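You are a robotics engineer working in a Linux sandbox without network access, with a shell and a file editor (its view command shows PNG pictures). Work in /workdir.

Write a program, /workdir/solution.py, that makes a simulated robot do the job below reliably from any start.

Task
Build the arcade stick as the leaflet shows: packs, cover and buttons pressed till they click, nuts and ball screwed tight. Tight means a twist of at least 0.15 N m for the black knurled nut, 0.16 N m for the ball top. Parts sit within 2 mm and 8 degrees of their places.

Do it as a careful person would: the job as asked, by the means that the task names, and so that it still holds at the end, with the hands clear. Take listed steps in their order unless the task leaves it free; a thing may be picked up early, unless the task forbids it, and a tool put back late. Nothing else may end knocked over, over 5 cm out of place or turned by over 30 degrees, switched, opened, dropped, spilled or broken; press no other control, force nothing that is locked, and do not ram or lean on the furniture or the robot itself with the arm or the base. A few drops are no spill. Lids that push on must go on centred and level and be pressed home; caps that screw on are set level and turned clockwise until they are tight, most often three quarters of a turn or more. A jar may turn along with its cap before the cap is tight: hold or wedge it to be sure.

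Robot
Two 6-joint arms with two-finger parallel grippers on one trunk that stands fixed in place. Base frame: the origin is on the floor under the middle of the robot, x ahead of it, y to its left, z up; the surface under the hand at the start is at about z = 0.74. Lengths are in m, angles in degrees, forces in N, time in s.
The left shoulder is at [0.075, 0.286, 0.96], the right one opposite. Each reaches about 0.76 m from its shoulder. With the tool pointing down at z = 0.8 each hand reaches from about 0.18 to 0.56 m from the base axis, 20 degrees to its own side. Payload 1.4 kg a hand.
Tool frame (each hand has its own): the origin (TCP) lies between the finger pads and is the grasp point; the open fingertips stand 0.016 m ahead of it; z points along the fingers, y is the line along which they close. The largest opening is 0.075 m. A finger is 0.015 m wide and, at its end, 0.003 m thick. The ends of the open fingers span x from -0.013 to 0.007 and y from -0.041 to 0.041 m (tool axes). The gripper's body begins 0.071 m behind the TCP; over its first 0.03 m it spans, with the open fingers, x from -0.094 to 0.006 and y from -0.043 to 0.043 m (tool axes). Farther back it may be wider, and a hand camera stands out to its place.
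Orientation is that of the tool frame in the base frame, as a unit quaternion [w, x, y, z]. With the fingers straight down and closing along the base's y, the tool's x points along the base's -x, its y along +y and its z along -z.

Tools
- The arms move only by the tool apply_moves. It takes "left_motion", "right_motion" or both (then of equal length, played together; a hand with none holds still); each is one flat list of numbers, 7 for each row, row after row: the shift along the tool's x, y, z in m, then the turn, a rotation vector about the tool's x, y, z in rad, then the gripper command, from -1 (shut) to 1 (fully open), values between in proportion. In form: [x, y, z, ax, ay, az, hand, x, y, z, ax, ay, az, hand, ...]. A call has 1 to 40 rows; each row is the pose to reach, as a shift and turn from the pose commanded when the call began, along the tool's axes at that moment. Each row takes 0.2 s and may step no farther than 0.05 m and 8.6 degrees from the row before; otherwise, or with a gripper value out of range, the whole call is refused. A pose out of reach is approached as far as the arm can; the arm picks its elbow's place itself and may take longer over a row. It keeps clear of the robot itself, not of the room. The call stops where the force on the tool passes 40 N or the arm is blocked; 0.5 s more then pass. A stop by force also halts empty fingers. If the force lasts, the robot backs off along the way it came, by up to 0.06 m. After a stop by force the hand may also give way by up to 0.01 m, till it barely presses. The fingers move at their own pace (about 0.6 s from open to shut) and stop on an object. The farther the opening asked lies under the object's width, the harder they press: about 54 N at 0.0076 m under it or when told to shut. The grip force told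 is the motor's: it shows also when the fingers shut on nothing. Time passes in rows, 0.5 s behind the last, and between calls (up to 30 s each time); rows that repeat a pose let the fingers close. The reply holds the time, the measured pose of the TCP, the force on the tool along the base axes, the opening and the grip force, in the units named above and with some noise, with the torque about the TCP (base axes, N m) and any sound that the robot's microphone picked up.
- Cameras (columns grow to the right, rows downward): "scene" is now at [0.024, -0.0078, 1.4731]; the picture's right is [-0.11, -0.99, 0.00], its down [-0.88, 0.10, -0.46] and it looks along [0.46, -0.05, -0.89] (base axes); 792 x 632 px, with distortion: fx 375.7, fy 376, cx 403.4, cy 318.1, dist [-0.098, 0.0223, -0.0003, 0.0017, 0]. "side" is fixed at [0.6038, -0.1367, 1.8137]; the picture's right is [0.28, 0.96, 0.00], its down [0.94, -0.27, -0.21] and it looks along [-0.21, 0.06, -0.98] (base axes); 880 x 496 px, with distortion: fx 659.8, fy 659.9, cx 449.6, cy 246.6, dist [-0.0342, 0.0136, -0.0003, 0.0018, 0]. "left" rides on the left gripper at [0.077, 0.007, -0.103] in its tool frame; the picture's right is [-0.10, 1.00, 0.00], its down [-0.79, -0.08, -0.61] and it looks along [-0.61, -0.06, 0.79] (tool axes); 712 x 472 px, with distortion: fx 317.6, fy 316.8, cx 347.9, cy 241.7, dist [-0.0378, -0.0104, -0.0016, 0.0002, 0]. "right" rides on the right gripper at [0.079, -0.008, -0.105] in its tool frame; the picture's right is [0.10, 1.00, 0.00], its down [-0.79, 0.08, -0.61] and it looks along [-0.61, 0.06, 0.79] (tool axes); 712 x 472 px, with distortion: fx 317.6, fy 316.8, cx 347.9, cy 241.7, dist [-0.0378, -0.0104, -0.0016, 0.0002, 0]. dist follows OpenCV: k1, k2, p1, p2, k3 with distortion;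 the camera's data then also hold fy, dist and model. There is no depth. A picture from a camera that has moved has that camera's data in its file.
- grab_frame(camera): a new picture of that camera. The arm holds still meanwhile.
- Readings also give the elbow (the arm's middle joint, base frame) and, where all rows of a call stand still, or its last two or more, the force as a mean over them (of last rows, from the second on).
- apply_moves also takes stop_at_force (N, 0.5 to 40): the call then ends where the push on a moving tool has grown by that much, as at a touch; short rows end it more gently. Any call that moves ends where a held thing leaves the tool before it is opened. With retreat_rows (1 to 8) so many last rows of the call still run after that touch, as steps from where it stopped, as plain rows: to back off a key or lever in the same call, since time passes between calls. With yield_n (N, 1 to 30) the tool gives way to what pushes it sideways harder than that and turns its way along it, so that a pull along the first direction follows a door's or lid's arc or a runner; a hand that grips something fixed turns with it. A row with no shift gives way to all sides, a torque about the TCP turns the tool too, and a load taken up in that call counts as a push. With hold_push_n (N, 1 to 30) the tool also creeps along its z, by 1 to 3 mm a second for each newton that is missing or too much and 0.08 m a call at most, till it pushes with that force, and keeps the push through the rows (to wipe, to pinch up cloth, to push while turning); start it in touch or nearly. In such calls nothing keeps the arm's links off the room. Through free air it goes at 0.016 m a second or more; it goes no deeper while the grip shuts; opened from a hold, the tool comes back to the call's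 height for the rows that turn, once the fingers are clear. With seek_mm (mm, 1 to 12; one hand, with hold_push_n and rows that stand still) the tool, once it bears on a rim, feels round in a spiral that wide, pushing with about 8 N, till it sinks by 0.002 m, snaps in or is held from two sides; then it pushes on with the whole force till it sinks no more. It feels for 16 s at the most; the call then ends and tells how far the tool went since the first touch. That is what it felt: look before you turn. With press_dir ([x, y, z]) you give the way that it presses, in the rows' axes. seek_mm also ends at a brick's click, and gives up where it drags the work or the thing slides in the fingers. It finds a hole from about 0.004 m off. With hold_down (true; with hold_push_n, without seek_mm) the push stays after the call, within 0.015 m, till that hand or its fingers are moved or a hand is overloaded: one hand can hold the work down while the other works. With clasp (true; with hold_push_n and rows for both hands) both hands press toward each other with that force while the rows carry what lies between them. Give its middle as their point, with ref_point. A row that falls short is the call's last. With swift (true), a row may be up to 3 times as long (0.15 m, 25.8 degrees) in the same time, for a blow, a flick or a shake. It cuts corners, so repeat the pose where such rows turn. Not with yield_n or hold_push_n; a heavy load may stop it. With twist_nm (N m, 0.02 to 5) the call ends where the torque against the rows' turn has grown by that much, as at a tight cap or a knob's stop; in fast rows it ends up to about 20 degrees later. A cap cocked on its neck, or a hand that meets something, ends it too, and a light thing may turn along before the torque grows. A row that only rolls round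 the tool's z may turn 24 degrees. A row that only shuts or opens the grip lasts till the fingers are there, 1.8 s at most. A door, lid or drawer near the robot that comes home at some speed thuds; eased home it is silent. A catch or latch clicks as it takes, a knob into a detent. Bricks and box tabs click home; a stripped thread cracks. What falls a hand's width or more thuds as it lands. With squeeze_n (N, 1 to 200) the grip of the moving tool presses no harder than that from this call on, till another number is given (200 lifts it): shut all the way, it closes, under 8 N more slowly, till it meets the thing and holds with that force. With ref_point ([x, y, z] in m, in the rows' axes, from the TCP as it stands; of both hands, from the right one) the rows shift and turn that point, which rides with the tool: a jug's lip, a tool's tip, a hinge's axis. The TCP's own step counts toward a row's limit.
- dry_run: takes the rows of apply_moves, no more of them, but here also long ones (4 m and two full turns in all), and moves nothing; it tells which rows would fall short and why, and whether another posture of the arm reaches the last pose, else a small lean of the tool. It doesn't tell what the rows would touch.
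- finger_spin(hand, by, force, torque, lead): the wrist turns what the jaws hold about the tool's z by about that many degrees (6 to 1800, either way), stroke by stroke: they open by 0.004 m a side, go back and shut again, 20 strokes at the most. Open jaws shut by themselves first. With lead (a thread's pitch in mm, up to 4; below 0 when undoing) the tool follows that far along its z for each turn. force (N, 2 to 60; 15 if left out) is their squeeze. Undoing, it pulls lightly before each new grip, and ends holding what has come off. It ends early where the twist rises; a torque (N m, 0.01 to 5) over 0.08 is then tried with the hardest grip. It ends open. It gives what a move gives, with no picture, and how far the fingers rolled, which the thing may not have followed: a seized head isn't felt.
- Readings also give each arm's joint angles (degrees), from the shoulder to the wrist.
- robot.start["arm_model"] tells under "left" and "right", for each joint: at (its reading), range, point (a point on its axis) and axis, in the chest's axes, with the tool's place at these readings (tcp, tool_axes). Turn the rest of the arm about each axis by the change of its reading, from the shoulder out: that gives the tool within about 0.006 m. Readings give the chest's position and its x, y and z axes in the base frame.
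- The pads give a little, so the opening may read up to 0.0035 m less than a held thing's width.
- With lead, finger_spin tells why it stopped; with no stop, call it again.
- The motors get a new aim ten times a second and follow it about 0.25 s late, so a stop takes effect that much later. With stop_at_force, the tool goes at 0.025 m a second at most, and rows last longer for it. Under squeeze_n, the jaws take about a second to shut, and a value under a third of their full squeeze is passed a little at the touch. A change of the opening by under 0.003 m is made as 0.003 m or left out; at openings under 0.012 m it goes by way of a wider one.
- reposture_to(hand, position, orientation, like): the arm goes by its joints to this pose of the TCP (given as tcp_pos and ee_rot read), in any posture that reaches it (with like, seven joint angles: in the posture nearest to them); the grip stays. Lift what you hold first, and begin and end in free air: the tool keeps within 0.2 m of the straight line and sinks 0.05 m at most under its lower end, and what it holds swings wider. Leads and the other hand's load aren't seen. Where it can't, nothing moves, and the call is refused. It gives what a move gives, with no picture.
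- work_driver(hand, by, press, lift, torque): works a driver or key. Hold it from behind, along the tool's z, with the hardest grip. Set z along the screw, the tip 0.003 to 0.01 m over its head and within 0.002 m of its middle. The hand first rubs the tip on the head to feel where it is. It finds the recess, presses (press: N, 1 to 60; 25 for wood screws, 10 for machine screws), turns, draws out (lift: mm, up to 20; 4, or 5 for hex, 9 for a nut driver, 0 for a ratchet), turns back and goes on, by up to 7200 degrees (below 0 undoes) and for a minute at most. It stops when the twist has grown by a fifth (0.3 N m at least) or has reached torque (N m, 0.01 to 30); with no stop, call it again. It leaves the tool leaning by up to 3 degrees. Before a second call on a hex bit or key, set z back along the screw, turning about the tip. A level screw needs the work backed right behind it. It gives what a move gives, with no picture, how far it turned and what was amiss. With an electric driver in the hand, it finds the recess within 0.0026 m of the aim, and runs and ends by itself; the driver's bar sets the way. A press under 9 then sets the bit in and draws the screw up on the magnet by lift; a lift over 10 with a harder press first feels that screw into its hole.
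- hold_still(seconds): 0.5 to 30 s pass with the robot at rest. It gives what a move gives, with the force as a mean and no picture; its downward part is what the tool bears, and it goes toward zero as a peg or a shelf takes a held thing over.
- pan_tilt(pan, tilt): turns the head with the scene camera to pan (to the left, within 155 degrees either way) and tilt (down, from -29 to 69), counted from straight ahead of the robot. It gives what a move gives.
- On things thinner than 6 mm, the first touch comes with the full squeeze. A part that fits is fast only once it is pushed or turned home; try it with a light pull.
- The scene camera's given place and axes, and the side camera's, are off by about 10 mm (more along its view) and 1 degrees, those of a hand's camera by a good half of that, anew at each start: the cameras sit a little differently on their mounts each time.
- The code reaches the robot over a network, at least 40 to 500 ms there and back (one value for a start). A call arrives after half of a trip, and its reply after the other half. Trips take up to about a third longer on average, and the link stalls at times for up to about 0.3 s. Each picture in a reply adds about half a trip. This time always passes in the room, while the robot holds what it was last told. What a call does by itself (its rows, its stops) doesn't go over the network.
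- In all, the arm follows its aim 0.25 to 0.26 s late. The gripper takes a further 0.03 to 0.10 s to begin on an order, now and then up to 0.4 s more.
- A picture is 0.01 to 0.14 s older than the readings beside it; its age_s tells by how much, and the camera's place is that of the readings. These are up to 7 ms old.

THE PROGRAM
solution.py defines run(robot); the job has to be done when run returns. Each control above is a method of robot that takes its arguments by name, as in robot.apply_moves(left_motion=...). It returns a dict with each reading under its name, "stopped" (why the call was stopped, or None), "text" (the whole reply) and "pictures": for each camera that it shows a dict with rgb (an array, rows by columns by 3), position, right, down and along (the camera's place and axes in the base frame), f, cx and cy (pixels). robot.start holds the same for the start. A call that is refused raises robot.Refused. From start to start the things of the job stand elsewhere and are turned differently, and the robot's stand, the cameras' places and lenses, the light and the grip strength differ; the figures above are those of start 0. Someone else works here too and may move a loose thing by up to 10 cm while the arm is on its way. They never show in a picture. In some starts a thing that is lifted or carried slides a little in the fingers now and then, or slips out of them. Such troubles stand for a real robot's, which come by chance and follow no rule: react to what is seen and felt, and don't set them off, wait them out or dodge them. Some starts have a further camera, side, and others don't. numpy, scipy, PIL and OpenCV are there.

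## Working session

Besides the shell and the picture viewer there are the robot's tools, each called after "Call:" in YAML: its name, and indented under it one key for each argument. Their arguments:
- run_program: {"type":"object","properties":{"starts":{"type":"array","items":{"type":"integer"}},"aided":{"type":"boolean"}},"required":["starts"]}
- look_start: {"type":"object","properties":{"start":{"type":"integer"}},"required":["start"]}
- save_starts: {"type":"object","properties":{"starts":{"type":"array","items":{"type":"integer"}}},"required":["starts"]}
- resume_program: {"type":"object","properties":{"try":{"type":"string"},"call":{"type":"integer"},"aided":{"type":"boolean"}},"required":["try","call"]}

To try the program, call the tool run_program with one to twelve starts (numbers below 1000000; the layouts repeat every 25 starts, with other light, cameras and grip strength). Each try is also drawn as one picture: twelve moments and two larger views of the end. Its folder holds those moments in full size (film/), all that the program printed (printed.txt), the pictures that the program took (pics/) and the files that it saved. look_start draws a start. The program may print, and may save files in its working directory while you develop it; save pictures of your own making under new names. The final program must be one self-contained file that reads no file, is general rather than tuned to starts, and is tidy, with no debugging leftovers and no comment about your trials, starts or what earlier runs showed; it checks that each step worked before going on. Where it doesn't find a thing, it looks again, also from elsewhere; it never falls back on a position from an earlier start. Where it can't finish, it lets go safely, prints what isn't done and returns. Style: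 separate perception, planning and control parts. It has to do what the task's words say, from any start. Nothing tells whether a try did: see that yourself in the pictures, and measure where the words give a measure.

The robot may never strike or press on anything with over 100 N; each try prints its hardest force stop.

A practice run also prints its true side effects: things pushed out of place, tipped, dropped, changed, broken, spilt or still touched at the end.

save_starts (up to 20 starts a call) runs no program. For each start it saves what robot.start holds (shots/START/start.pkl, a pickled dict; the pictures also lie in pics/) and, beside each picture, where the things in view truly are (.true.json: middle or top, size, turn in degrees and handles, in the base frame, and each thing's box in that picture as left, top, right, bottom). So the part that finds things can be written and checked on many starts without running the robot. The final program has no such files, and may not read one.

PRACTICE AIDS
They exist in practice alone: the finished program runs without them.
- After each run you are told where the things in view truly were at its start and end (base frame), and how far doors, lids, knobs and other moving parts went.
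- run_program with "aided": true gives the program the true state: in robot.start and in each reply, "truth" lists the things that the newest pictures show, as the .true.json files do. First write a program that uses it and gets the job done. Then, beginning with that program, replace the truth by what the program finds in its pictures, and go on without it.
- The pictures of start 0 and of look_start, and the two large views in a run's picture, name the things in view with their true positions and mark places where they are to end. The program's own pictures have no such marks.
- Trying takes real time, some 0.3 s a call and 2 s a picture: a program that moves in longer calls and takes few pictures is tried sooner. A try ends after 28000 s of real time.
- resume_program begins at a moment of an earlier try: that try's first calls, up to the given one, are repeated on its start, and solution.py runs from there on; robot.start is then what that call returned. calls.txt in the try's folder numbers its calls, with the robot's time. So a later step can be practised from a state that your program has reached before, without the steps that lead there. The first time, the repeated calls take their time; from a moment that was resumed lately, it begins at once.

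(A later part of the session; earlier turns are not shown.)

```bash
cd /workdir && cat src/e_pictures.py src/f_calibration.py src/g_world.py
```

```text
# ======================================================================================================================
# Perception: pictures and edge fitting
# ======================================================================================================================

LINEAR_LIGHT = ((np.arange(256) / 255.0) ** 2.2).astype(np.float32)
DARK_NOISE = 0.006
CLEAR_EDGE = 0.035


def sample(image, pixels, mode=cv2.INTER_LINEAR, border=cv2.BORDER_REPLICATE):
    pixels = np.asarray(pixels, np.float32)
    flat = pixels.reshape(-1, pixels.shape[-2], 2) if pixels.ndim > 2 else pixels[None]
    if not flat.size:
        return np.zeros(pixels.shape[:-1] + image.shape[2:], image.dtype)
    return cv2.remap(image, flat, None, mode, borderMode=border).reshape(pixels.shape[:-1] + image.shape[2:])


class Picture:
    """One picture, the pose of its camera, and which of its pixels show the scene unhindered."""

    def __init__(self, data):
        self.rgb = np.ascontiguousarray(data["rgb"], np.uint8)
        axes = np.array([data["right"], data["down"], data["along"]]).T
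        self.told = pose(Rotation.from_matrix(axes).as_matrix(), data["position"])
        self.camera = self.told
        self.focal = np.array([data["f"], data.get("fy", data["f"])])
        self.centre = np.array([data["cx"], data["cy"]])
        self.lens = np.array(data.get("dist", np.zeros(5)), float)
        self.light = cv2.GaussianBlur(LINEAR_LIGHT[self.rgb], (0, 0), 0.7)
        self.free = np.zeros(self.rgb.shape[:2], np.uint8)
        self.free[4:-4, 4:-4] = 1

    @property
    def eye(self):
        return place_of(self.camera)

    def project(self, points):
        local = (points - self.eye) @ self.camera[:3, :3]
        flat = np.clip(local[..., :2] / np.maximum(local[..., 2:], 1e-3), -20, 20)
        x, y = np.clip(flat[..., 0], -1.6, 1.6), np.clip(flat[..., 1], -1.6, 1.6)
        square = np.minimum(x * x + y * y, 2.6)
        k1, k2, p1, p2 = self.lens[:4]
        skew = np.stack([2 * p1 * x * y + p2 * (square + 2 * x * x), p1 * (square + 2 * y * y) + 2 * p2 * x * y], -1)
        return (flat * (1 + k1 * square + k2 * square ** 2)[..., None] + skew) * self.focal + self.centre

    def rays(self, pixels):
        matrix = np.array([[self.focal[0], 0, self.centre[0]], [0, self.focal[1], self.centre[1]], [0, 0, 1]])
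        flat = cv2.undistortPointsIter(np.array(pixels, float).reshape(-1, 1, 2), matrix, self.lens, None, None,
                                       (cv2.TERM_CRITERIA_COUNT, 20, 0))[:, 0]
        return unit(swing(self.camera, np.c_[flat, np.ones(len(flat))]))

    def on_level(self, pixels, z):
        rays = self.rays(pixels)
        return self.eye + rays * ((z - self.eye[2]) / np.minimum(rays[:, 2], -0.02))[:, None]

    def pixel_size(self, point):
        return norm(point - self.eye) / self.focal[0]

    def is_free(self, pixels, free=None):
        return sample(self.free if free is None else free, pixels, cv2.INTER_NEAREST, cv2.BORDER_CONSTANT) > 0

    def without(self, hulls, margin=2):
        """The free pixels, less those that the given convex pieces cover."""
        free = self.free.copy()
        for hull in hulls:
            hull = hull[(hull - self.eye) @ axis_of(self.camera) > 0.005]
            if len(hull) > 2:
                outline = cv2.convexHull(np.round(self.project(hull)).astype(np.int32))
                cv2.fillConvexPoly(free, outline, 0)
                cv2.polylines(free, [outline], True, 0, 2 * margin)
        return free

    def edge_lines(self, shape, frame):
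        """The shape's edges in view, their points, their pixels and the outward direction across each."""
        edges = shape.seen_from(carry(inverse(frame), self.eye))
        local = edges["point"] + 0.1 * MM * np.stack([0 * edges["point"], edges["tangent"], edges["outward"]])
        points = carry(frame, local)
        pixels, along, outward = self.project(points)
        across = unit(along - pixels)[:, ::-1] * [1, -1]
        across *= np.where(dot(outward - pixels, across) < 0, -1, 1)[:, None]
        return edges, points[0], pixels, across

    def edge_strength(self, edges, pixels, across, steps):
        """The change of colour at each half-pixel step across each edge, and its contrast of the expected sort."""
        steps = np.r_[steps[0] - [1, 0.5], steps, steps[-1] + [0.5, 1]]
        line, along = pixels[:, None] + steps[:, None] * across[:, None], across[:, None, ::-1] * [1, -1]
        profile = (sample(self.light, line - along) + sample(self.light, line) + sample(self.light, line + along)) / 3
        inside, outside = profile[:, :-4], profile[:, 4:]
        return norm(inside - outside), contrast_of(inside, outside, edges["tint"][:, None])

    def find_edges(self, edges, pixels, across, reach):
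        """How far from each predicted pixel the edge lies, and how clear it is, from 0 to 1."""
        steps = np.arange(-reach - 0.5, reach + 0.51, 0.5)
        strength, contrast = self.edge_strength(edges, pixels, across, steps)
        before, middle, after = strength[:, :-2], strength[:, 1:-1], strength[:, 2:]
        contrast = np.where((middle >= before) & (middle > after), np.maximum(contrast[:, 1:-1], 0), 0)
        best = (np.sqrt(contrast) * np.exp(-(steps[1:-1] / reach) ** 2)).argmax(1)
        rows = np.arange(len(best))
        before, middle, after, contrast = (values[rows, best] for values in (before, middle, after, contrast))
        offsets = steps[best + 1] + np.clip(0.25 * (before - after) / np.minimum(before - 2 * middle + after, -1e-9), -0.5, 0.5)
        return offsets, clearness(contrast)


def contrast_of(inside, outside, tints):
    """The contrast in the sense of each tint; without a tint, in either sense of brightness."""
    fall = np.log((inside + DARK_NOISE) / (outside + DARK_NOISE))
    return np.where(tints.any(-1), dot(fall, tints), abs(fall.mean(-1)))


def clearness(contrast):
    contrast = np.maximum(contrast - CLEAR_EDGE, 0)
    return contrast / (contrast + 2 * CLEAR_EDGE)


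@dataclass
class Fit:
    frame: np.ndarray
    information: np.ndarray
    support: float
    count: int


def offset_of(frame, reference):
    """The shift and the turn, both in the outer axes, that take `reference` to `frame`."""
    return np.concatenate([place_of(frame) - place_of(reference), untwist(frame @ inverse(reference))[..., 3:]], -1)


def nudged(frame, step):
    return pose(rotation_of(step[3:]) @ frame[:3, :3], place_of(frame) + step[:3])


def belief(shifts, turns, axes=np.eye(4)):
    """An information matrix from spreads in mm and degrees along the axes of a frame."""
    spreads = np.r_[np.broadcast_to(shifts, 3) * MM, np.broadcast_to(turns, 3) * DEG]
    both = np.kron(np.eye(2), axes[:3, :3])
    return both @ np.diag(spreads ** -2.0) @ both.T


def fit_pose(shape, views, frame, prior, expected=None, reaches=(5, 3, 2, 2)):
    """Pulls a shape onto the edges in `views`, pairs of a picture and its free pixels, against a prior."""
    expected = frame if expected is None else expected
    for reach in reaches:
        slopes, misses, weights, outer = [], [], [], []
        for picture, free in views:
            edges, points, pixels, across = picture.edge_lines(shape, frame)
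            shown = picture.is_free(pixels, free)
            if shown.sum() < 4:
                continue
            edges, points, pixels, across = edges[shown], points[shown], pixels[shown], across[shown]
            offsets, clear = picture.find_edges(edges, pixels, across, reach)
            slope = dot(picture.project(points + 1e-5 * np.eye(3)[:, None]) - pixels, across).T / 1e-5
            slopes.append(np.c_[slope, np.cross(points - place_of(frame), slope)])
            misses.append(offsets)
            weights.append(clear * np.where(edges["sort"] == MARK, 1, 0.5))
            outer.append(np.where(edges["sort"] == MARK, 1, 0.5))
        if not slopes:
            return Fit(frame, np.zeros((6, 6)), 0.0, 0)
        slopes, misses, weights, outer = map(np.concatenate, (slopes, misses, weights, outer))
        step, strayed = np.zeros(6), offset_of(frame, expected)
        for tolerance in (reach, reach / 2, reach / 4, reach / 4):
            trust = weights / (1 + ((misses - slopes @ step) / tolerance) ** 2) ** 2 / max(1.0, reach / 3) ** 2
            information = slopes.T @ (slopes * trust[:, None])
            step = np.linalg.solve(information + prior, slopes.T @ (trust * misses) - prior @ strayed)
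        frame = nudged(frame, step)
    agreement = weights * np.exp(-0.5 * ((misses - slopes @ step) / 0.7) ** 2)
    return Fit(frame, information, agreement.sum() / outer.sum(), len(misses))


def best_shift(shape, picture, free, frame, reach, stride=2.0):
    """Slides the shape's edges over the picture; gives the best score and the pose that goes with it."""
    edges, _, pixels, across = picture.edge_lines(shape, frame)
    every = max(1, len(edges) // 70)
    edges, pixels, across = edges[::every], pixels[::every], across[::every]
    steps = np.arange(-(reach // stride), reach // stride + 1) * stride
    shifts = grid(steps, steps)
    places = pixels + shifts[:, None]
    spread = max(1.0, 0.7 * stride) * across
    inside, outside = sample(picture.light, places - spread), sample(picture.light, places + spread)
    contrast = contrast_of(inside, outside, edges["tint"]) * np.where(edges["tint"].any(1), 1, 0.5)
    shown = picture.is_free(places, free)
    scores = (np.clip(contrast, -0.1, 0.6) * shown).sum(1) / np.maximum(shown.sum(1), 0.5 * len(edges) + 1)
    best = scores.argmax()
    return scores[best], slid(picture, frame, shifts[best])


def slid(picture, frame, pixels):
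    """The pose swung round the camera so that it shows that many pixels farther on."""
    origin = picture.project(place_of(frame))
    old, new = picture.rays([origin, origin + pixels])
    return moved(frame, (new - old) * norm(place_of(frame) - picture.eye))


# ======================================================================================================================
# Perception: the case, and the arms' calibration against it
# ======================================================================================================================

LOOSE_BELIEF = belief(30, 10)
POSE_NOISE = np.diag(np.r_[[0.4 * MM] * 3, [0.08 * DEG] * 3] ** 2)


def local_contrast(image, free):
    def smooth(width):
        return cv2.GaussianBlur(image * free, (0, 0), width) / (cv2.GaussianBlur(free, (0, 0), width) + 1e-4)
    return np.clip(smooth(1) - smooth(5), -0.5, 0.5) * free


def search_case(picture, free, guess, reach, yaws, lifts=(0.0,)):
    """Matches the pattern of the case's holes in a view from above that is made from the picture."""
    cell, half = 2 * MM, np.array([58, 85])
    pattern = np.full(2 * half + 1, 0.4, np.float32)
    outlines = [rectangle(95, 150)] + [circle(24) * 15 + at for at in LARGE_HOLES]
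    outlines += [circle(24) * 12 + at for at in SMALL_HOLES] + [rectangle(21.6, 21.6) + LEVER_HOLE]
    for index, outline in enumerate(outlines):
        cv2.fillConvexPoly(pattern, np.round((outline * MM / cell + half)[:, ::-1] * 16).astype(np.int32),
                           float(index == 0), shift=4)
    pattern = local_contrast(pattern, np.ones_like(pattern))
    extra = int(reach / cell)
    xs, ys = (np.arange(-n - extra, n + extra + 1) * cell for n in half)
    plane = grid(xs, ys, [0.0]).reshape(len(xs), len(ys), 3)
    grey, found = np.log(picture.light.mean(-1) + 0.02) / 2, []
    for yaw, lift in itertools.product(yaws, lifts):
        frame = guess @ turn(Z, yaw) @ shift(z=lift)
        pixels = picture.project(carry(frame, plane))
        view = local_contrast(sample(grey, pixels), picture.is_free(pixels, free).astype(np.float32))
        scores = cv2.matchTemplate(view, pattern, cv2.TM_CCORR)
        row, column = np.unravel_index(scores.argmax(), scores.shape)
        found.append((scores.max(), frame @ shift((row - extra) * cell, (column - extra) * cell)))
    return max(found, key=lambda item: item[0])[1]


def fit_case(picture, free, guess, reaches=(8, 5, 3, 2, 2)):
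    fit = fit_pose(CASE_FACE, [(picture, free)], guess, LOOSE_BELIEF, reaches=reaches)
    return fit if fit.support > 0.55 and fit.count > 70 else None


def camera_from_case(picture, fit, case):
    """The camera's pose that puts the fitted case at its known place, and the covariance of that pose."""
    lever = np.eye(6)
    lever[:3, 3:] = np.cross(np.eye(3), picture.eye - place_of(fit.frame)).T
    covariance = lever @ np.linalg.inv(fit.information + LOOSE_BELIEF) @ lever.T
    return case @ inverse(fit.frame) @ picture.camera, covariance


def fit_fingers(picture, tool, opening):
    """Where the fingers truly are in the hand's camera; `tool` is where they are told to be."""
    shape, free = finger_outline(opening), picture.free
    starts = [moved(tool, depth * axis_of(picture.camera)) for depth in np.arange(-20, 21, 4) * MM]
    _, frame = max((best_shift(shape, picture, free, start, 28, 1.5) for start in starts), key=lambda item: item[0])
    return fit_pose(shape, [(picture, free)], frame, belief(8, 0.6), pose(tool[:3, :3], place_of(frame)), (4, 3, 2, 2, 2))


class Calibration:
    """Where one arm's fingers and camera truly are for a reading of its joints.

    The terms are the joints' zero errors, their give under load and their play, and small poses of the shoulder,
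    the fingers and the camera. They are fitted to all that the hand's camera has seen of the case and the fingers.
    """

    POSE_UNITS = np.array([MM] * 3 + [DEG] * 3)
    EXPECTED = np.r_[np.zeros(6), [0.07, 0.04, 0.08, 0.33, 0.42, 0.3], [-0.14, -0.04, -0.01, -0.03, -0.07, -0.04],
                     -0.8 * DEG * np.eye(6)[4], np.zeros(12)]
    SPREADS = np.r_[[1, 1, 1, 3, 3, 3], [0.02, 0.03, 0.04, 0.12, 0.12, 0.1], [0.02] * 6,
                    [18, 15, 5, 0.4, 0.5, 0.8] * POSE_UNITS, [1, 1, 1, 0.2, 0.2, 0.2] * POSE_UNITS,
                    [5, 5, 8, 0.5, 0.5, 0.5] * POSE_UNITS]

    def __init__(self, hand, told_mount):
        self.hand, self.told_mount = hand, told_mount
        self.terms = self.EXPECTED.copy()
        self.sightings, self.finger_sightings = [], []

    def footing(self, terms):
        return about(shoulder_of(self.hand), twist(terms[..., 18:24]))

    def mount(self, terms=None):
        return self.told_mount @ twist((self.terms if terms is None else terms)[..., 30:36])

    def tool(self, joints, travel=0.0, terms=None):
        """`travel` tells which way each joint last went, from -1 to 1."""
        terms = self.terms if terms is None else terms
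        true = joints + terms[..., :6] + terms[..., 6:12] * gravity_torques(self.hand, joints) + terms[..., 12:18] * travel
        return self.footing(terms) @ chain(self.hand, true)[0] @ twist(terms[..., 24:30])

    def joints(self, tool, exact=True):
        true = solve_joints(self.hand, inverse(self.footing(self.terms)) @ tool @ inverse(twist(self.terms[24:30])))
        joints = true - self.terms[:6]
        return joints - self.terms[6:12] * gravity_torques(self.hand, np.nan_to_num(joints)) if exact else joints

    def add_fingers(self, picture, fit):
        root = np.linalg.cholesky(fit.information + belief(50, 20)).T
        self.finger_sightings.append((picture.camera, fit.frame, root))
        self.refit()

    def add_camera(self, joints, travel, camera, covariance):
        root = np.linalg.cholesky(np.linalg.inv(covariance + POSE_NOISE)).T
        self.sightings = self.sightings[:24] + self.sightings[24:][-30:] + [(joints, travel, camera, root)]
        self.refit()

    def misfits(self, terms):
        """Groups of whitened misfits, for each row of `terms`."""
        groups = [offset_of(camera @ inverse(self.mount(terms)), fingers) @ root.T
                  for camera, fingers, root in self.finger_sightings]
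        groups = np.stack(groups, 1) if groups else np.zeros((len(terms), 0, 6))
        if self.sightings:
            joints, travel, cameras, roots = map(np.array, zip(*self.sightings))
            predicted = self.tool(joints, travel, terms[:, None]) @ self.mount(terms[:, None])
            groups = np.concatenate([groups, (roots @ offset_of(predicted, cameras)[..., None])[..., 0]], 1)
        return groups

    def refit(self):
        probes = np.vstack([np.zeros(36), np.eye(36)]) * 1e-3 * self.SPREADS
        for rounds in range(8):
            groups = self.misfits(self.terms + probes)
            weights = np.ones(groups.shape[1]) if rounds == 0 else 1 / np.sqrt(1 + dot(groups[0], groups[0]) / 30)
            groups = (groups * weights[:, None]).reshape(len(probes), -1)
            slopes = (groups[1:] - groups[0]) / 1e-3
            step = -np.linalg.solve(slopes @ slopes.T + np.eye(36),
                                    slopes @ groups[0] + (self.terms - self.EXPECTED) / self.SPREADS)
            self.terms = self.terms + step * self.SPREADS
            if rounds and abs(step).max() < 0.02:
                break


# ======================================================================================================================
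# What is known of the bench
# ======================================================================================================================

@dataclass(eq=False)
class Part:
    kind: Kind
    frame: np.ndarray
    state: str = "loose"
    views: list = field(default_factory=list)
    support: float = 0.0
    turn_known: bool = True


@dataclass
class Obstacle:
    """Surfaces are exactly known and may be approached closely; all else is better given room."""
    shape: Shape
    frame: np.ndarray
    margin: float = 1.5 * MM
    is_surface: bool = False

    def __post_init__(self):
        corners = carry(self.frame, self.shape.corners)
        self.low, self.high, self.inward = corners.min(0), corners.max(0), inverse(self.frame)


def inside_by(area, points):
    """How far points lie inside a rectangle; below zero outside it."""
    return np.minimum(points[..., :2] - area[0], area[1] - points[..., :2]).min(-1)


class World:
    def __init__(self, case):
        self.case, self.parts = case, []
        self.fixtures = [Obstacle(shape, case, 1 * MM, True) for shape in (MAT, TABLE, CASE_BODY)]
        self.fixtures += [Obstacle(CASE_STUDS, case), Obstacle(PEGS, case), Obstacle(CARD, case, 5 * MM),
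                          Obstacle(WASHER_STAND, case @ pose(place=WASHER_STAND_PLACE)),
                          Obstacle(LEAFLET, case @ LEAFLET_POSE, 8 * MM), Obstacle(CHEST, np.eye(4), 12 * MM)]

    def on_bench(self, points):
        return carry(inverse(self.case), points)

    def obstacles(self, hand=None, but=None):
        shoulders = [Obstacle(SHOULDER, pose(place=shoulder_of(other)), 20 * MM) for other in SIDES if hand not in (None, other)]
        return self.fixtures + shoulders + [Obstacle(part.kind.shape, part.frame) for part in self.parts
                                            if part is not but and part.state != "held"]

    def floor(self, point):
        """The height of what lies under a point."""
        local = self.on_bench(point)
        if (abs(local[:2]) < CASE_BODY.pieces[0].half[:2]).all():
            return CASE_TOP
        return MAT_TOP if inside_by(MAT_AREA, local) > 0 else TABLE_TOP

    def resting(self, kind, attitude, point):
        """The pose of a part that is turned so and rests on what lies under the point."""
        return pose(attitude[:3, :3], np.r_[point[:2], self.floor(point) + kind.shape.depth(attitude)])

    def hulls(self, but=None, loose=True):
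        """The corners of each convex piece of the parts."""
        return [carry(part.frame, piece.corners) for part in self.parts for piece in part.kind.shape.pieces
                if part is not but and (loose or part.state != "loose")]
```

```bash
cd /workdir && cat src/i_planning.py dev/arm0.py dev/lib.py dev/t_plan.py dev/t_cal.py dev/e5.py dev/mont.py
```

```text
# ======================================================================================================================
# Planning
# ======================================================================================================================

HOVER = 0.035
FINGER_GAP = 5 * MM
AMPLE_ROOM = 0.02
REGRASP_COST = 6.0
PARKED = np.array([-40, 10, 90, 80, 90, -15.0])


def room_for(frames, spheres, obstacles):
    """For each pose of a set of spheres: the least room beyond each obstacle's margin, and to anything but surfaces."""
    centres, radii = carry(frames, spheres[:, :3]).reshape(-1, 3), np.tile(spheres[:, 3], len(frames))
    owners = np.repeat(np.arange(len(frames)), len(spheres))
    room, elbow_room = np.full((2, len(frames)), AMPLE_ROOM)
    if not len(frames):
        return room, elbow_room
    low, high = centres - radii[:, None], centres + radii[:, None]
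    lowest, highest = low.min(0), high.max(0)
    for obstacle in obstacles:
        start, end = obstacle.low - obstacle.margin - AMPLE_ROOM, obstacle.high + obstacle.margin + AMPLE_ROOM
        if (lowest > end).any() or (highest < start).any():
            continue
        near = np.flatnonzero(low[:, 2] < end[2])
        near = near[((low[near] < end) & (high[near] > start)).all(1)]
        left = obstacle.shape.distance(carry(obstacle.inward, centres[near])) - radii[near] - obstacle.margin
        np.minimum.at(room, owners[near], left)
        if not obstacle.is_surface:
            np.minimum.at(elbow_room, owners[near], left)
    return room, elbow_room


def strain(joints):
    """A cost that grows toward the joints' ends and toward a stretched arm, and is infinite beyond them."""
    margins = np.minimum(joints - JOINT_LIMITS[:, 0], JOINT_LIMITS[:, 1] - joints)
    margins[..., 2] -= 22
    cost = (np.clip(1 - margins / 20, 0, None) ** 2).sum(-1)
    return np.where(margins.min(-1) > 3, cost, np.inf)


def part_spheres(kind):
    corners = kind.shape.corners
    corners = corners[::3] if kind.is_round else np.vstack([corners, kind.shape.edges["point"][::4]])
    return np.c_[corners, np.full(len(corners), 1 * MM)]


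class Planner:
    """Chooses poses and paths for one hand."""

    def __init__(self, world, calibration):
        self.world, self.calibration, self.hand = world, calibration, calibration.hand

    def reach_costs(self, tools):
        return strain(self.calibration.joints(tools, exact=False))

    def pose_costs(self, tools, opening, obstacles, hover=HOVER):
        """What it costs to come down to each pose from above with the fingers that far apart."""
        costs = np.where(axis_of(tools)[:, 2] < -0.45, 0.0, np.inf)
        for lift in (0, hover):
            alive = np.flatnonzero(np.isfinite(costs))
            costs[alive] += self.reach_costs(moved(tools[alive], lift * Z)) / 2
        spheres = hand_spheres(opening)
        for lift, chosen in ((0, spheres[[0, 3, -1]]), (0, spheres), (hover / 2, spheres), (hover, spheres)):
            alive = np.flatnonzero(np.isfinite(costs))
            room, elbow_room = room_for(moved(tools[alive], lift * Z), chosen, obstacles)
            crowding = 3 * np.clip(1 - elbow_room / 0.008, 0, None) ** 2 * (chosen is spheres) / (1 + 2 * (lift > 0))
            costs[alive] += np.where(room > 0, crowding, np.inf)
        return costs + (angle_between(axis_of(tools), -Z) / 35) ** 2 + 4 * axis_of(tools, 1)[:, 2] ** 2

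    def grasp_costs(self, kind, frame, obstacles, grasps=None, widths=None, finger_gap=FINGER_GAP):
        """For each grasp of a part at this pose: the cost and the tool's pose at the best spin."""
        grasps, widths = (kind.grasps, kind.widths) if grasps is None else (grasps, widths)
        tools = (frame @ kind.spins)[:, None] @ grasps
        costs = np.empty(tools.shape[:2])
        for width in np.unique(widths):
            chosen = widths == width
            costs[:, chosen] = self.pose_costs(tools[:, chosen].reshape(-1, 4, 4), width + 2 * finger_gap,
                                               obstacles).reshape(len(tools), -1)
        best, columns = costs.argmin(0), np.arange(len(grasps))
        return costs[best, columns], tools[best, columns]

    def raised(self, joints, lift):
        """The posture that much higher: straight up where that is in reach, else tipped back at the shoulder."""
        tool = chain(self.hand, joints)[0]
        higher = solve_joints(self.hand, moved(tool, lift * Z))
        if strain(higher) < strain(joints) + 0.5:
            return higher
        return joints - np.eye(6)[1] * lift / max(0.2, norm((place_of(tool) - shoulder_of(self.hand))[:2])) / DEG

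    def path(self, start, goal, spheres, but=None):
        """Joint postures from one to another, over whatever lies between."""
        obstacles, best = self.world.obstacles(self.hand, but), None
        for lift in (0, 0.02, 0.04, 0.06, 0.09, 0.12, 0.16, 0.2):
            first, last = self.raised(start, lift), self.raised(goal, lift)
            count = int(abs(last - first).max() / 1.5) + 2
            room, _ = room_for(self.calibration.tool(np.linspace(first, last, count)), spheres, obstacles)
            wanted = np.minimum(0.015, np.minimum(room[0] + 0.002 * np.arange(count), room[-1] + 0.002 * np.arange(count)[::-1]))
            shortfall = (np.maximum(wanted, 0.004) - 0.001 - room).max()
            if best is None or shortfall < best[0]:
                best = shortfall, lift, first, last
            if shortfall <= 0:
                break
        _, lift, first, last = best
        return [first, last, goal] if lift else [goal]

    def viewpoint(self, target, joints, distance=0.17, avoid=(), but=None, steepest=90):
        """A pose from which the hand's camera sees a point from above, from another side than the eyes in `avoid`."""
        yaw, pitch, ahead, scale = grid(np.arange(0, 360, 15), np.arange(-15, 61, 7.5), (9, 17, 25), (1, 1.25, 1.6)).T
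        attitudes, eye = tool_pose(np.zeros(3), yaw, pitch), place_of(self.calibration.mount())
        sights = eye + (distance * scale)[:, None] * np.c_[-np.sin(ahead * DEG), 0 * ahead, np.cos(ahead * DEG)]
        tools = moved(attitudes, target - (attitudes[:, :3, :3] @ sights[..., None])[..., 0])
        eyes = place_of(tools @ pose(place=eye))
        slant, postures = angle_between(eyes - target, Z), self.calibration.joints(tools, exact=False)
        costs = strain(postures) + ((slant - 90 + steepest) / 30) ** 2 + 3 * (scale - 1) + abs(ahead - 17) / 40
        costs += np.nan_to_num(abs(postures - joints).max(1)) / 120
        for other in avoid:
            costs += 6 * np.exp(-(angle_between(eyes - target, other - target) / 25) ** 2)
        order = np.argsort(costs)[:min(300, np.isfinite(costs).sum())]
        obstacles = self.world.obstacles(self.hand, but)
        costs[order] += np.where(room_for(tools[order], hand_spheres(FULL_OPENING), obstacles)[0] > 0.012, 0, np.inf)
        lines = target + (eyes[order, None] - target) * np.linspace(0.08, 0.9, 14)[:, None]
        room = room_for(pose(place=lines.reshape(-1, 3)), np.zeros((1, 4)), obstacles)[0].reshape(-1, 14)
        costs[order] += 8 * np.clip(1 - room.min(1) / 0.008, 0, 2)
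        best = order[costs[order].argmin()] if len(order) else None
        return tools[best] if best is not None and np.isfinite(costs[best]) else None


@dataclass
class Grasp:
    hand: str
    tool: np.ndarray
    width: float
    cost: float


class Route:
    """How a part gets to its seat: at once, or by being set down on the mat and taken again in another grasp."""

    def __init__(self, world, planners, part, step):
        self.world, self.planners, self.part, self.kind = world, planners, part, part.kind
        self.goal = world.case @ shift(z=step.let_go) @ step.seat
        self.seat_costs = {hand: self.at_seat(hand)[0] for hand in planners}
        self.stations = None

    def obstacles(self, hand):
        return self.world.obstacles(hand, self.part)

    def at_seat(self, hand, grasps=None, widths=None):
        costs, tools = self.planners[hand].grasp_costs(self.kind, self.goal, self.obstacles(hand), grasps, widths, 2.5 * MM)
        return 1.5 * costs, tools

    def free_spots(self):
        """Roomy places on the mat, within easy reach of either hand or of both."""
        half = self.kind.shape.corners.max(0)[:2].min()
        spots = grid(*(np.arange(low + half + 0.012, high - half - 0.011, 0.012) for low, high in MAT_AREA.T), [0.0])
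        spots = carry(self.world.case, spots) * [1, 1, 0] + (MAT_TOP + 0.004) * Z
        upright = [obstacle for obstacle in self.world.obstacles(but=self.part) if obstacle.shape not in (MAT, TABLE)]
        room = np.min([obstacle.shape.distance(carry(obstacle.inward, spots)) for obstacle in upright], 0) - half
        base = np.where(room > 0.012, 3 * np.clip(1 - room / 0.05, 0, None) ** 2, np.inf)
        base += norm(spots - place_of(self.part.frame)) + norm(spots - place_of(self.goal))
        reach = [((norm((spots - shoulder_of(hand))[:, :2]) - 0.4) / 0.08) ** 2 for hand in SIDES]
        chosen = []
        for costs in (sum(reach), *reach, sum(reach), *reach):
            costs = costs + base + sum(np.where(norm(spots - spot) < 0.06, np.inf, 0) for spot in chosen)
            if np.isfinite(costs.min()):
                chosen.append(spots[costs.argmin()])
        return chosen

    def find_stations(self):
        """Resting poses on the mat, each with what is left to do from there."""
        kind, frames, risks = self.kind, [], []
        overturned = angle_between(axis_of(self.part.frame), Z) > 60
        for spot, (index, rest) in itertools.product(self.free_spots(), enumerate(kind.rests)):
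            if index and (not overturned or axis_of(rest)[2] < -0.99):
                continue
            level_axis = axis_of(rest)[2] > 0.99
            yaws = [0] if level_axis and kind.is_round else np.arange(0, 360 / (len(kind.spins) if level_axis else 1), 30)
            frames += [self.world.resting(kind, turn(Z, yaw) @ rest, spot) for yaw in yaws]
            risks += [1.5 * bool(index)] * len(yaws)
        frames, risks = np.reshape(frames, (-1, 4, 4)), np.array(risks)
        fits = room_for(frames, part_spheres(kind), self.world.obstacles(but=self.part))[1] > 0.005
        fits &= room_for(moved(frames, 0.01 * Z), part_spheres(kind), self.world.obstacles(but=self.part))[0] > 0.005
        self.stations, risks = frames[fits], risks[fits]
        self.tables = {hand: np.reshape([planner.grasp_costs(kind, frame, self.obstacles(hand))[0] for frame in self.stations],
                                        (-1, len(kind.grasps))) for hand, planner in self.planners.items()}
        self.values = np.full(len(self.stations), np.inf)
        for _ in range(4):
            self.values = REGRASP_COST + risks + np.min([(table + kind.costs + self.costs_to_go(hand)).min(1)
                                                         for hand, table in self.tables.items()], 0)

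    def costs_to_go(self, hand, direct_cost=0.0):
        costs = self.seat_costs[hand] + direct_cost
        if self.stations is not None and len(self.stations):
            costs = np.minimum(costs, (self.tables[hand] + self.values[:, None]).min(0))
        return costs

    def grasp(self, direct_cost=0.0, favoured=None):
        """The best first grasp. `direct_cost` weighs against going straight to the seat."""
        picks = {hand: planner.grasp_costs(self.kind, self.part.frame, self.obstacles(hand))
                 for hand, planner in self.planners.items()}
        while True:
            options = []
            for hand, (costs, tools) in picks.items():
                costs = costs + self.kind.costs + self.costs_to_go(hand, direct_cost)
                if favoured is not None:
                    costs = costs + (1.0 if hand != favoured.hand else np.minimum(gap(tools, favoured.tool)[1] / 20, 1))
                options.append(Grasp(hand, tools[costs.argmin()], self.kind.widths[costs.argmin()], costs.min()))
            best = min(options, key=lambda option: option.cost)
            if best.cost < REGRASP_COST + 1 or self.stations is not None:
                return best if np.isfinite(best.cost) else None
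            self.find_stations()

    def destination(self, hand, grasp, width, direct_cost=0.0):
        """For a part in the hand: the tool's pose for letting go, and whether that is at the seat."""
        grasps, widths = grasp[None], np.array([width])
        (cost,), (tool,) = self.at_seat(hand, grasps, widths)
        best = cost + direct_cost, tool, True
        if best[0] > REGRASP_COST:
            if self.stations is None:
                self.find_stations()
            for frame, value in sorted(zip(self.stations, self.values), key=lambda item: item[1]):
                if value < best[0]:
                    (cost,), (tool,) = self.planners[hand].grasp_costs(self.kind, moved(frame, 1.5 * MM * Z), self.obstacles(hand),
                                                                       grasps, widths, 2.5 * MM)
                    best = min(best, (cost + value, tool, False), key=lambda option: option[0])
        return best[1:] if np.isfinite(best[0]) else (None, False)


import pickle
np.set_printoptions(precision=2,suppress=True,linewidth=190)
def quaternion_pose(place,w): return pose(Rotation.from_quat(np.roll(w,-1)).as_matrix(),place)
REC=[]
class Arm:
    def __init__(s,robot,hand):
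        s.robot,s.hand=robot,hand; s.take(robot.start); s.aim=s.joints.copy(); s.opening=FULL_OPENING
    def take(s,r):
        s.r=r; h=s.hand; q=np.delete(r[h+'_joint angles'],2); T=chain(h,q)[0]; M=quaternion_pose(r[h+'_tcp_pos'],r[h+'_ee_rot'])
        e=np.r_[place_of(M)-place_of(T),untwist(M@inverse(T))[3:]]; w=np.array([1/3e-5]*3+[1/6e-4]*3)
        A=np.vstack([jacobian(h,q)*DEG*w[:,None],np.eye(6)/.03]); s.joints=q+np.linalg.lstsq(A,np.r_[e*w,np.zeros(6)],rcond=None)[0]
    def spread(s,qs):
        out=[]; q0=s.aim
        for q in qs:
            n=1
            while True:
                Q=q0+np.outer(np.arange(n+1)/n,q-q0); T=chain(s.hand,Q)[0]; d,a=gap(T[:-1],T[1:])
                if d.max()<.048 and a.max()<8.4: break
                n+=1
            out+=list(Q[1:]); q0=q
        return np.array(out)
    def play(s,qs,opening=None,tag='',info=None,**kw):
        if opening is not None: s.opening=opening
        Q=s.spread(qs)
        for k in range(0,len(Q),40):
            q=Q[k:k+40]; rows=np.c_[untwist(inverse(chain(s.hand,s.aim)[0])@chain(s.hand,q)[0]),np.full(len(q),2*s.opening/FULL_OPENING-1)]
            s.take(s.robot.apply_moves(**{s.hand+'_motion':rows.ravel().tolist()},**kw)); s.aim=q[-1]
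        REC.append(dict(tag=tag,hand=s.hand,qc=s.aim,q=s.joints,info=info,last={k:v for k,v in s.r.items() if k not in('pictures','truth')}))
import glob,pickle,time,sys,json
for f in sorted(glob.glob('/workdir/src/[a-h]_*.py')): exec(compile(open(f).read(),f,'exec'))
np.set_printoptions(precision=2,suppress=True,linewidth=190)
def quaternion_pose(place,w): return pose(Rotation.from_quat(np.roll(w,-1)).as_matrix(),place)
def overlay(pic,items,centre=None,half=60,sc=4,free=None):
    c=pic.project(place_of(items[0][1]) if centre is None else centre); x0,y0=np.round(c).astype(int)-half
    im=(255*(pic.rgb/255.)**.7).astype(np.uint8)
    if free is not None: im=np.where(free[...,None]>0,im,im//2+np.uint8([0,0,60]))
    im=cv2.warpAffine(im[...,::-1].copy(),np.array([[sc,0,-x0*sc],[0,sc,-y0*sc]],float),(int(2*half*sc),)*2,flags=cv2.INTER_CUBIC)
    for sh,fr in items:
        e,_,px,ac=pic.edge_lines(sh,fr)
        for u,k in zip(px,e['sort']): cv2.circle(im,tuple(np.round((u-[x0,y0])*sc).astype(int).tolist()),1,(255,0,255) if k==MARK else (255,255,0),-1)
    return im
def montage(ims,cols,out='v/a.png',labels=None):
    h=max(i.shape[0] for i in ims); w=max(i.shape[1] for i in ims); M=np.zeros(((len(ims)+cols-1)//cols*h,cols*w,3),np.uint8)
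    for k,im in enumerate(ims):
        if labels: im=cv2.putText(im.copy(),str(labels[k]),(3,14),0,0.45,(0,255,255),1)
        M[k//cols*h:k//cols*h+im.shape[0],k%cols*w:k%cols*w+im.shape[1]]=im
    cv2.imwrite(out,M)
exec(open('dev/lib.py').read()); exec(open('src/i_planning.py').read())
TR=pickle.load(open('dev/truth.pkl','rb'))
NAMES={'lever':LEVER,'sleeve':SLEEVE,'washer':WASHER,'battery':BATTERY,'encoder':ENCODER,'cover':COVER,'nut':NUT,'ball':BALL,**{c+' button':k for c,k in BUTTONS.items()}}
def kind_of(n): return [k for s,k in NAMES.items() if s in n][0]
def truth_world(s,rng):
    T=TR[s]; w=[t for t in T if 'washer' in t['name']][0]['centre']; W=World(shift(w[0]+.065,w[1]-.255,CASE_TOP))
    for t in T:
        k=kind_of(t['name']); yaw=t['yaw']+{BATTERY:180,ENCODER:180,LEVER:90}.get(k,0); fr=turn(Z,yaw); c=np.array(t['centre'])
        if t['tilt']>70 or k is BALL: fr=turn(Z,rng.uniform(0,360))@turn(Y,t['tilt'])
        elif t['tilt']>3:
            l=W.on_bench(c); d=np.r_[l[:2]-MAT_AREA[0],MAT_AREA[1]-l[:2]]; out=np.array([-X,-Y,X,Y])[d.argmin()]; fr=turn(np.cross(Z,out),t['tilt'])@fr
        W.parts.append(Part(k,pose(fr[:3,:3],c)))
    return W
if __name__=='__main__':
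  print({k.name:len(k.grasps) for k in NAMES.values()})
  for s in map(int,sys.argv[1:]):
    rng=np.random.default_rng(s); W=truth_world(s,rng); PL={h:Planner(W,Calibration(h,shift(.078,0,-.104))) for h in SIDES}; t0=time.time(); out=[]
    for p in PL.values(): p.calibration.terms[6:]=0
    for st in LEAFLET_STEPS:
        ps=[p for p in W.parts if p.kind is st.kind and p.state=='loose']
        if not ps: W.parts.append(Part(st.kind,W.case@st.seat,'mounted')); continue
        p=ps[0]; R=Route(W,PL,p,st); txt=st.kind.name.split()[0]+':'
        for n in range(6):
            g=R.grasp()
            if g is None: txt+='NOGRASP(seat %s)'%[round(float(c.min()),1) for c in R.seat_costs.values()]; break
            G=inverse(p.frame)@g.tool; tool,seat=R.destination(g.hand,G,g.width)
            if tool is None: txt+='NODEST'; break
            txt+=f"{g.hand[0].upper()}{angle_between(axis_of(g.tool),-Z):.0f}>{angle_between(axis_of(tool),-Z):.0f} "
            p.frame=tool@inverse(G)
            if seat: break
            p.frame=moved(p.frame,-1.5*MM*Z)
        p.frame=W.case@st.seat; p.state='mounted'; out.append(txt)
    print(s,'%.1fs'%(time.time()-t0),' '.join(out))
exec(open('dev/lib.py').read())
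def load(run,s,verbose=True):
    st=pickle.load(open(f'shots/{s}/start.pkl','rb')); L=pickle.load(open(run+'/log.pkl','rb'))
    p=Picture(st['pictures']['scene'] if not any(l[1]=='scene' for l in L) else [l for l in L if l[1]=='scene'][0][2]['pictures']['scene'])
    t=time.time(); g=search_case(p,p.free,shift(.475,0,CASE_TOP),0.2,(-6,-3,0,3,6)); f=fit_pose(CASE_FACE,[(p,p.free)],g,belief(15,1),reaches=(3,2,2))
    case=shift(*place_of(f.frame)[:2],CASE_TOP)@turn(Z,np.arctan2(f.frame[1,0],f.frame[0,0])/DEG); print('case',place_of(f.frame)*1000,f.support,f.count,time.time()-t)
    cal={}; out=[]
    for h in SIDES:
        p=Picture(st['pictures'][h]); tool=quaternion_pose(st[h+'_tcp_pos'],st[h+'_ee_rot']); cal[h]=c=Calibration(h,inverse(tool)@p.told)
        t=time.time(); f=fit_fingers(p,tool,st[h+'_gripper_width']); c.add_fingers(p,f); print(h,'fingers',f.support,f.count,c.terms[30:]/c.POSE_UNITS,time.time()-t)
        for i,l in enumerate(L):
            if l[1]!=h: continue
            p=Picture(l[2]['pictures'][h]); q=solve_joints(h,p.told@inverse(c.told_mount)); tr=np.sign(l[4]-l[5]) if len(l)>5 else np.zeros(6)
            tool=c.tool(q,tr); p.camera=tool@c.mount(); p.free=p.without([carry(tool,x) for x in hand_hulls(l[3][h+'_gripper_width'])],3)
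            t=time.time(); f=fit_case(p,p.free,case) if len(c.sightings)>2 else None; how='direct'
            if f is None: f=fit_case(p,p.free,search_case(p,p.free,case,.06,(-6,-3,0,3,6),(-.015,0,.015))); how='search'
            t1=time.time()
            if f:
                cam,cov=camera_from_case(p,f,case); e=offset_of(cam,p.camera)/c.POSE_UNITS; c.add_camera(q,tr,cam,cov)
                if verbose: print(i,how,'sup %.2f'%f.support,f.count,'pred err',e,'sd',np.sqrt(np.diag(cov))/c.POSE_UNITS,'%.2f %.2f'%(t1-t,time.time()-t1))
                p.seen=(cam,cov)
            else: p.seen=None
            p.q,p.tr,p.hand,p.tag,p.i=q,tr,h,l[0],i; out.append(p)
        print(c.terms[:18],c.terms[18:].reshape(3,6)/c.POSE_UNITS)
    for p in out:
        c=cal[p.hand]; p.camera=c.tool(p.q,p.tr)@c.mount()
        if p.seen: p.camera=nudged(p.camera,POSE_NOISE@np.linalg.solve(POSE_NOISE+p.seen[1],offset_of(p.seen[0],p.camera)))
    return case,cal,out
if __name__=='__main__':
    case,cal,out=load('runs/005_start9',9)
B=np.array([.25,1.0,.6,.6,.55,.45]); K=np.array([80,80,80,10,10,10.])
PAT={'a':[2,2,-1.8,-1.8,1.6,1.6,-1.4,-1.4,1.2,1.2,-1,-1,.8,.8,-.6,-.6,0],
     'b':[(-1)**k*a for k,a in enumerate(np.linspace(3,.6,12))]+[0],
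     'c':[(-1)**k*a for k,a in enumerate(np.linspace(2.4,.8,8))]+[0],
     'd':[(-1)**k*a for k,a in enumerate(np.linspace(4,1,10))]+[0],
     'e':[(-1)**k*a for k,a in enumerate(np.linspace(3,.6,20))]+[0]}
def run(robot):
    A={h:Arm(robot,h) for h in SIDES}; rng=np.random.default_rng(int(abs(robot.start['left_tcp_pos'][2])*1e4))
    PARK=np.array([-45,10,90,80,90,-15.]); 
    for h in SIDES: A[h].play([PARK],0.0)
    for h in SIDES:
        a=A[h]; s=SIDES[h]
        for r,pitch in ((.36,0),(.55,25)):
            def at(z): return solve_joints(h,tool_pose(shoulder_of(h)*[1,1,0]+[r*np.cos(.6),-s*r*np.sin(.6),z],-s*34,pitch))
            q0=at(.90); a.play([q0,q0])
            for rep in range(3):
                for name,pat in PAT.items():
                    qt=q0+rng.normal(0,1.2,6); sg=np.array([1,1,-1,1,-1,1]) if rep==0 else np.array([1,1,1,-1,-1,1]) if rep==1 else np.array([1,-1,1,1,1,1])
                    a.play([qt]+[qt+B*sg*k for k in pat],tag='dither',info=(name,rep,r))
                    if name=='b':
                        T=chain(h,qt)[0]; q1=solve_joints(h,moved(T,[0,0,-.012])); d=np.sign(q1-qt)*(abs(q1-qt)>.05)
                        a.play([qt+(q1-qt)*k/4+B*d for k in range(1,5)],tag='descent',info=(q1,rep,r))
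                    if name=='e':
                        T=chain(h,qt)[0]; q1=solve_joints(h,moved(T,[0,0,-.012])); d=np.sign(q1-qt)*(abs(q1-qt)>.05)
                        a.play([qt+(q1-qt)*min(k/8,1)+B*d*1.6*(-1)**k for k in range(0,10)]+[q1],tag='ddescent',info=(q1,rep,r))
        a.play([PARK])
    a=A['right']; h='right'
    for p,yaw,pitch in (([.35,.04,0],50,0),([.41,.04,0],45,25),([.34,-.02,0],0,10)):
        def at(z): return solve_joints(h,tool_pose(np.array(p)+[0,0,z],yaw,pitch))
        if robot.start['left_tcp_pos']!=[0.2639, 0.0729, 0.9839]: break
        a.play([at(.92)]); a.play([at(z) for z in np.linspace(.92,.83,5)]); a.play([at(z) for z in np.linspace(.83,.795,6)],tag='touch'); qc=a.joints.copy()
        for F in (4,8,15,25,35,25,15,8,2):
            q=qc+(jacobian(h,qc).T@[0,0,-F,0,0,0])/K/DEG
            a.play([(q+a.aim)/2,q,q,q,q],tag='press',info=(F,qc))
            if a.r['stopped']: break
        a.play([at(.83),at(.92)])
    pickle.dump(REC,open('rec.pkl','wb'))
import sys,cv2,numpy as np
# usage: mont.py out cols scale [r] files...
out,cols,sc=sys.argv[1],int(sys.argv[2]),float(sys.argv[3]); fs=sys.argv[4:]
rot=fs[0]=='r'
if rot: fs=fs[1:]
crop=None
if fs[0].startswith('c:'): crop=list(map(int,fs[0][2:].split(','))); fs=fs[1:]
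ims=[]
for f in fs:
    im=cv2.imread(f)
    if crop: im=im[crop[1]:crop[3],crop[0]:crop[2]]
    if rot: im=im[::-1,::-1]
    im=cv2.resize(np.ascontiguousarray(im),None,fx=sc,fy=sc,interpolation=cv2.INTER_CUBIC if sc>1 else cv2.INTER_AREA)
    cv2.putText(im,f.split('/')[-1][:-4],(3,14),0,0.45,(0,255,255),1); ims.append(im)
h=max(i.shape[0] for i in ims); w=max(i.shape[1] for i in ims)
rows=(len(ims)+cols-1)//cols
M=np.zeros((rows*h,cols*w,3),np.uint8)
for k,im in enumerate(ims): M[k//cols*h:k//cols*h+im.shape[0],k%cols*w:k%cols*w+im.shape[1]]=im
cv2.imwrite(out,M)
```

View /workdir/start0/pics/000_scene.png

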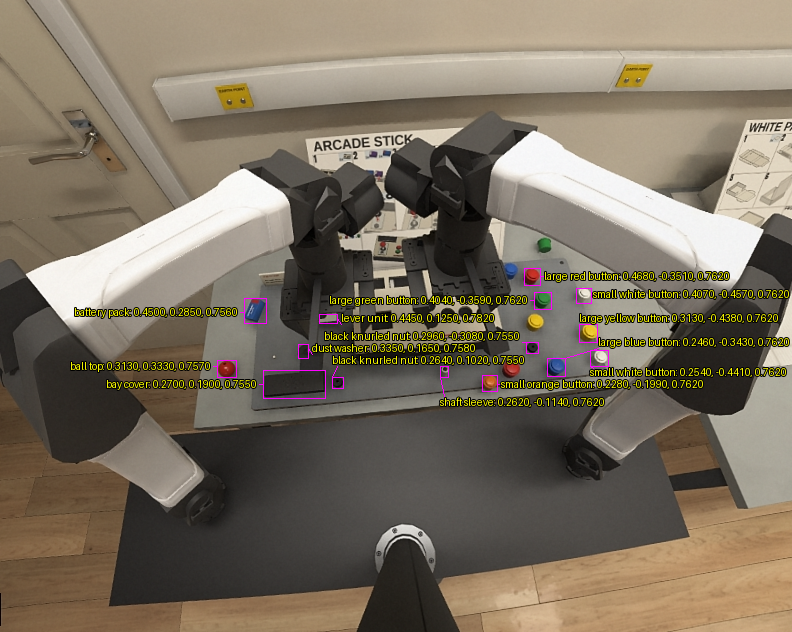

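View /workdir/start0/pics/000_side.png

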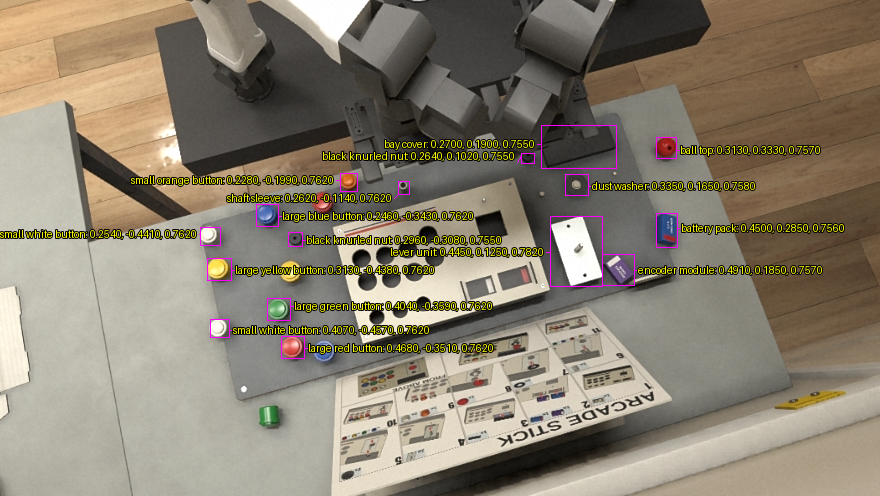

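```bash
cd /workdir && ls v | head -50; ls runs/003_start0/pics runs/004_start0/pics | head -80; cat runs/004_start0/calls.txt | head -20
```

```text
a.png
b.png
r4
side_a.png
side_b.png
side_c.png
runs/003_start0/pics:
000_left.json
000_left.png
000_right.json
000_right.png
000_scene.json
000_scene.png
000_side.json
000_side.png
004_scene.json
004_scene.png
006_scene.json
006_scene.png
009_left.json
009_left.png
012_left.json
012_left.png
014_left.json
014_left.png
016_left.json
016_left.png
019_left.json
019_left.png
021_left.json
021_left.png
023_left.json
023_left.png
025_left.json
025_left.png

runs/004_start0/pics:
000_left.json
000_left.png
000_right.json
000_right.png
000_scene.json
000_scene.png
000_side.json
000_side.png
003_left.json
003_left.png
006_left.json
006_left.png
008_left.json
008_left.png
011_left.json
011_left.png
013_left.json
013_left.png
016_left.json
016_left.png
019_left.json
019_left.png
022_left.json
022_left.png
024_left.json
024_left.png
027_left.json
027_left.png
029_left.json
029_left.png
032_left.json
032_left.png
034_left.json
034_left.png
036_left.json
036_left.png
039_left.json
039_left.png
042_left.json
042_left.png
044_left.json
044_left.png
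047_left.json
047_left.png
049_left.json
049_left.png
051_left.json
051_left.png
054_left.json
1 2.8 s apply_moves
2 4.8 s apply_moves
3 4.9 s grab_frame
4 7.7 s apply_moves
5 7.8 s grab_frame
6 12.3 s apply_moves
7 12.5 s grab_frame
8 15.4 s apply_moves
9 15.5 s grab_frame
10 17.1 s apply_moves
11 17.2 s grab_frame
12 18.9 s apply_moves
13 20.4 s apply_moves
14 20.5 s grab_frame
15 23.2 s apply_moves
16 23.4 s grab_frame
17 26.3 s apply_moves
18 26.4 s grab_frame
19 28.9 s apply_moves
20 29.1 s grab_frame
```

```bash
cd /workdir && ls runs/004_start0/pics/*.png | wc -l; python3 dev/mont.py v/a.png 5 0.42 $(ls runs/004_start0/pics/*_left.png | head -30); python3 dev/mont.py v/b.png 1 2.2 c:250,80,600,420 runs/003_start0/pics/004_scene.png; ls runs/005_start0/pics/*.png
```

```text
49
runs/005_start0/pics/000_left.png
runs/005_start0/pics/000_right.png
runs/005_start0/pics/000_scene.png
runs/005_start0/pics/000_side.png
runs/005_start0/pics/005_scene.png
runs/005_start0/pics/008_left.png
runs/005_start0/pics/011_left.png
runs/005_start0/pics/014_left.png
runs/005_start0/pics/017_left.png
runs/005_start0/pics/020_left.png
runs/005_start0/pics/022_left.png
runs/005_start0/pics/025_left.png
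runs/005_start0/pics/027_left.png
runs/005_start0/pics/029_left.png
runs/005_start0/pics/032_left.png
runs/005_start0/pics/034_left.png
runs/005_start0/pics/037_left.png
runs/005_start0/pics/039_left.png
runs/005_start0/pics/042_left.png
runs/005_start0/pics/045_left.png
runs/005_start0/pics/047_left.png
runs/005_start0/pics/051_right.png
runs/005_start0/pics/054_right.png
runs/005_start0/pics/056_right.png
runs/005_start0/pics/059_right.png
runs/005_start0/pics/061_right.png
runs/005_start0/pics/064_right.png
runs/005_start0/pics/066_right.png
runs/005_start0/pics/068_right.png
runs/005_start0/pics/071_right.png
runs/005_start0/pics/073_right.png
runs/005_start0/pics/076_right.png
runs/005_start0/pics/078_right.png
runs/005_start0/pics/080_right.png
runs/005_start0/pics/083_right.png
runs/005_start0/pics/085_right.png
runs/005_start0/pics/087_right.png
```

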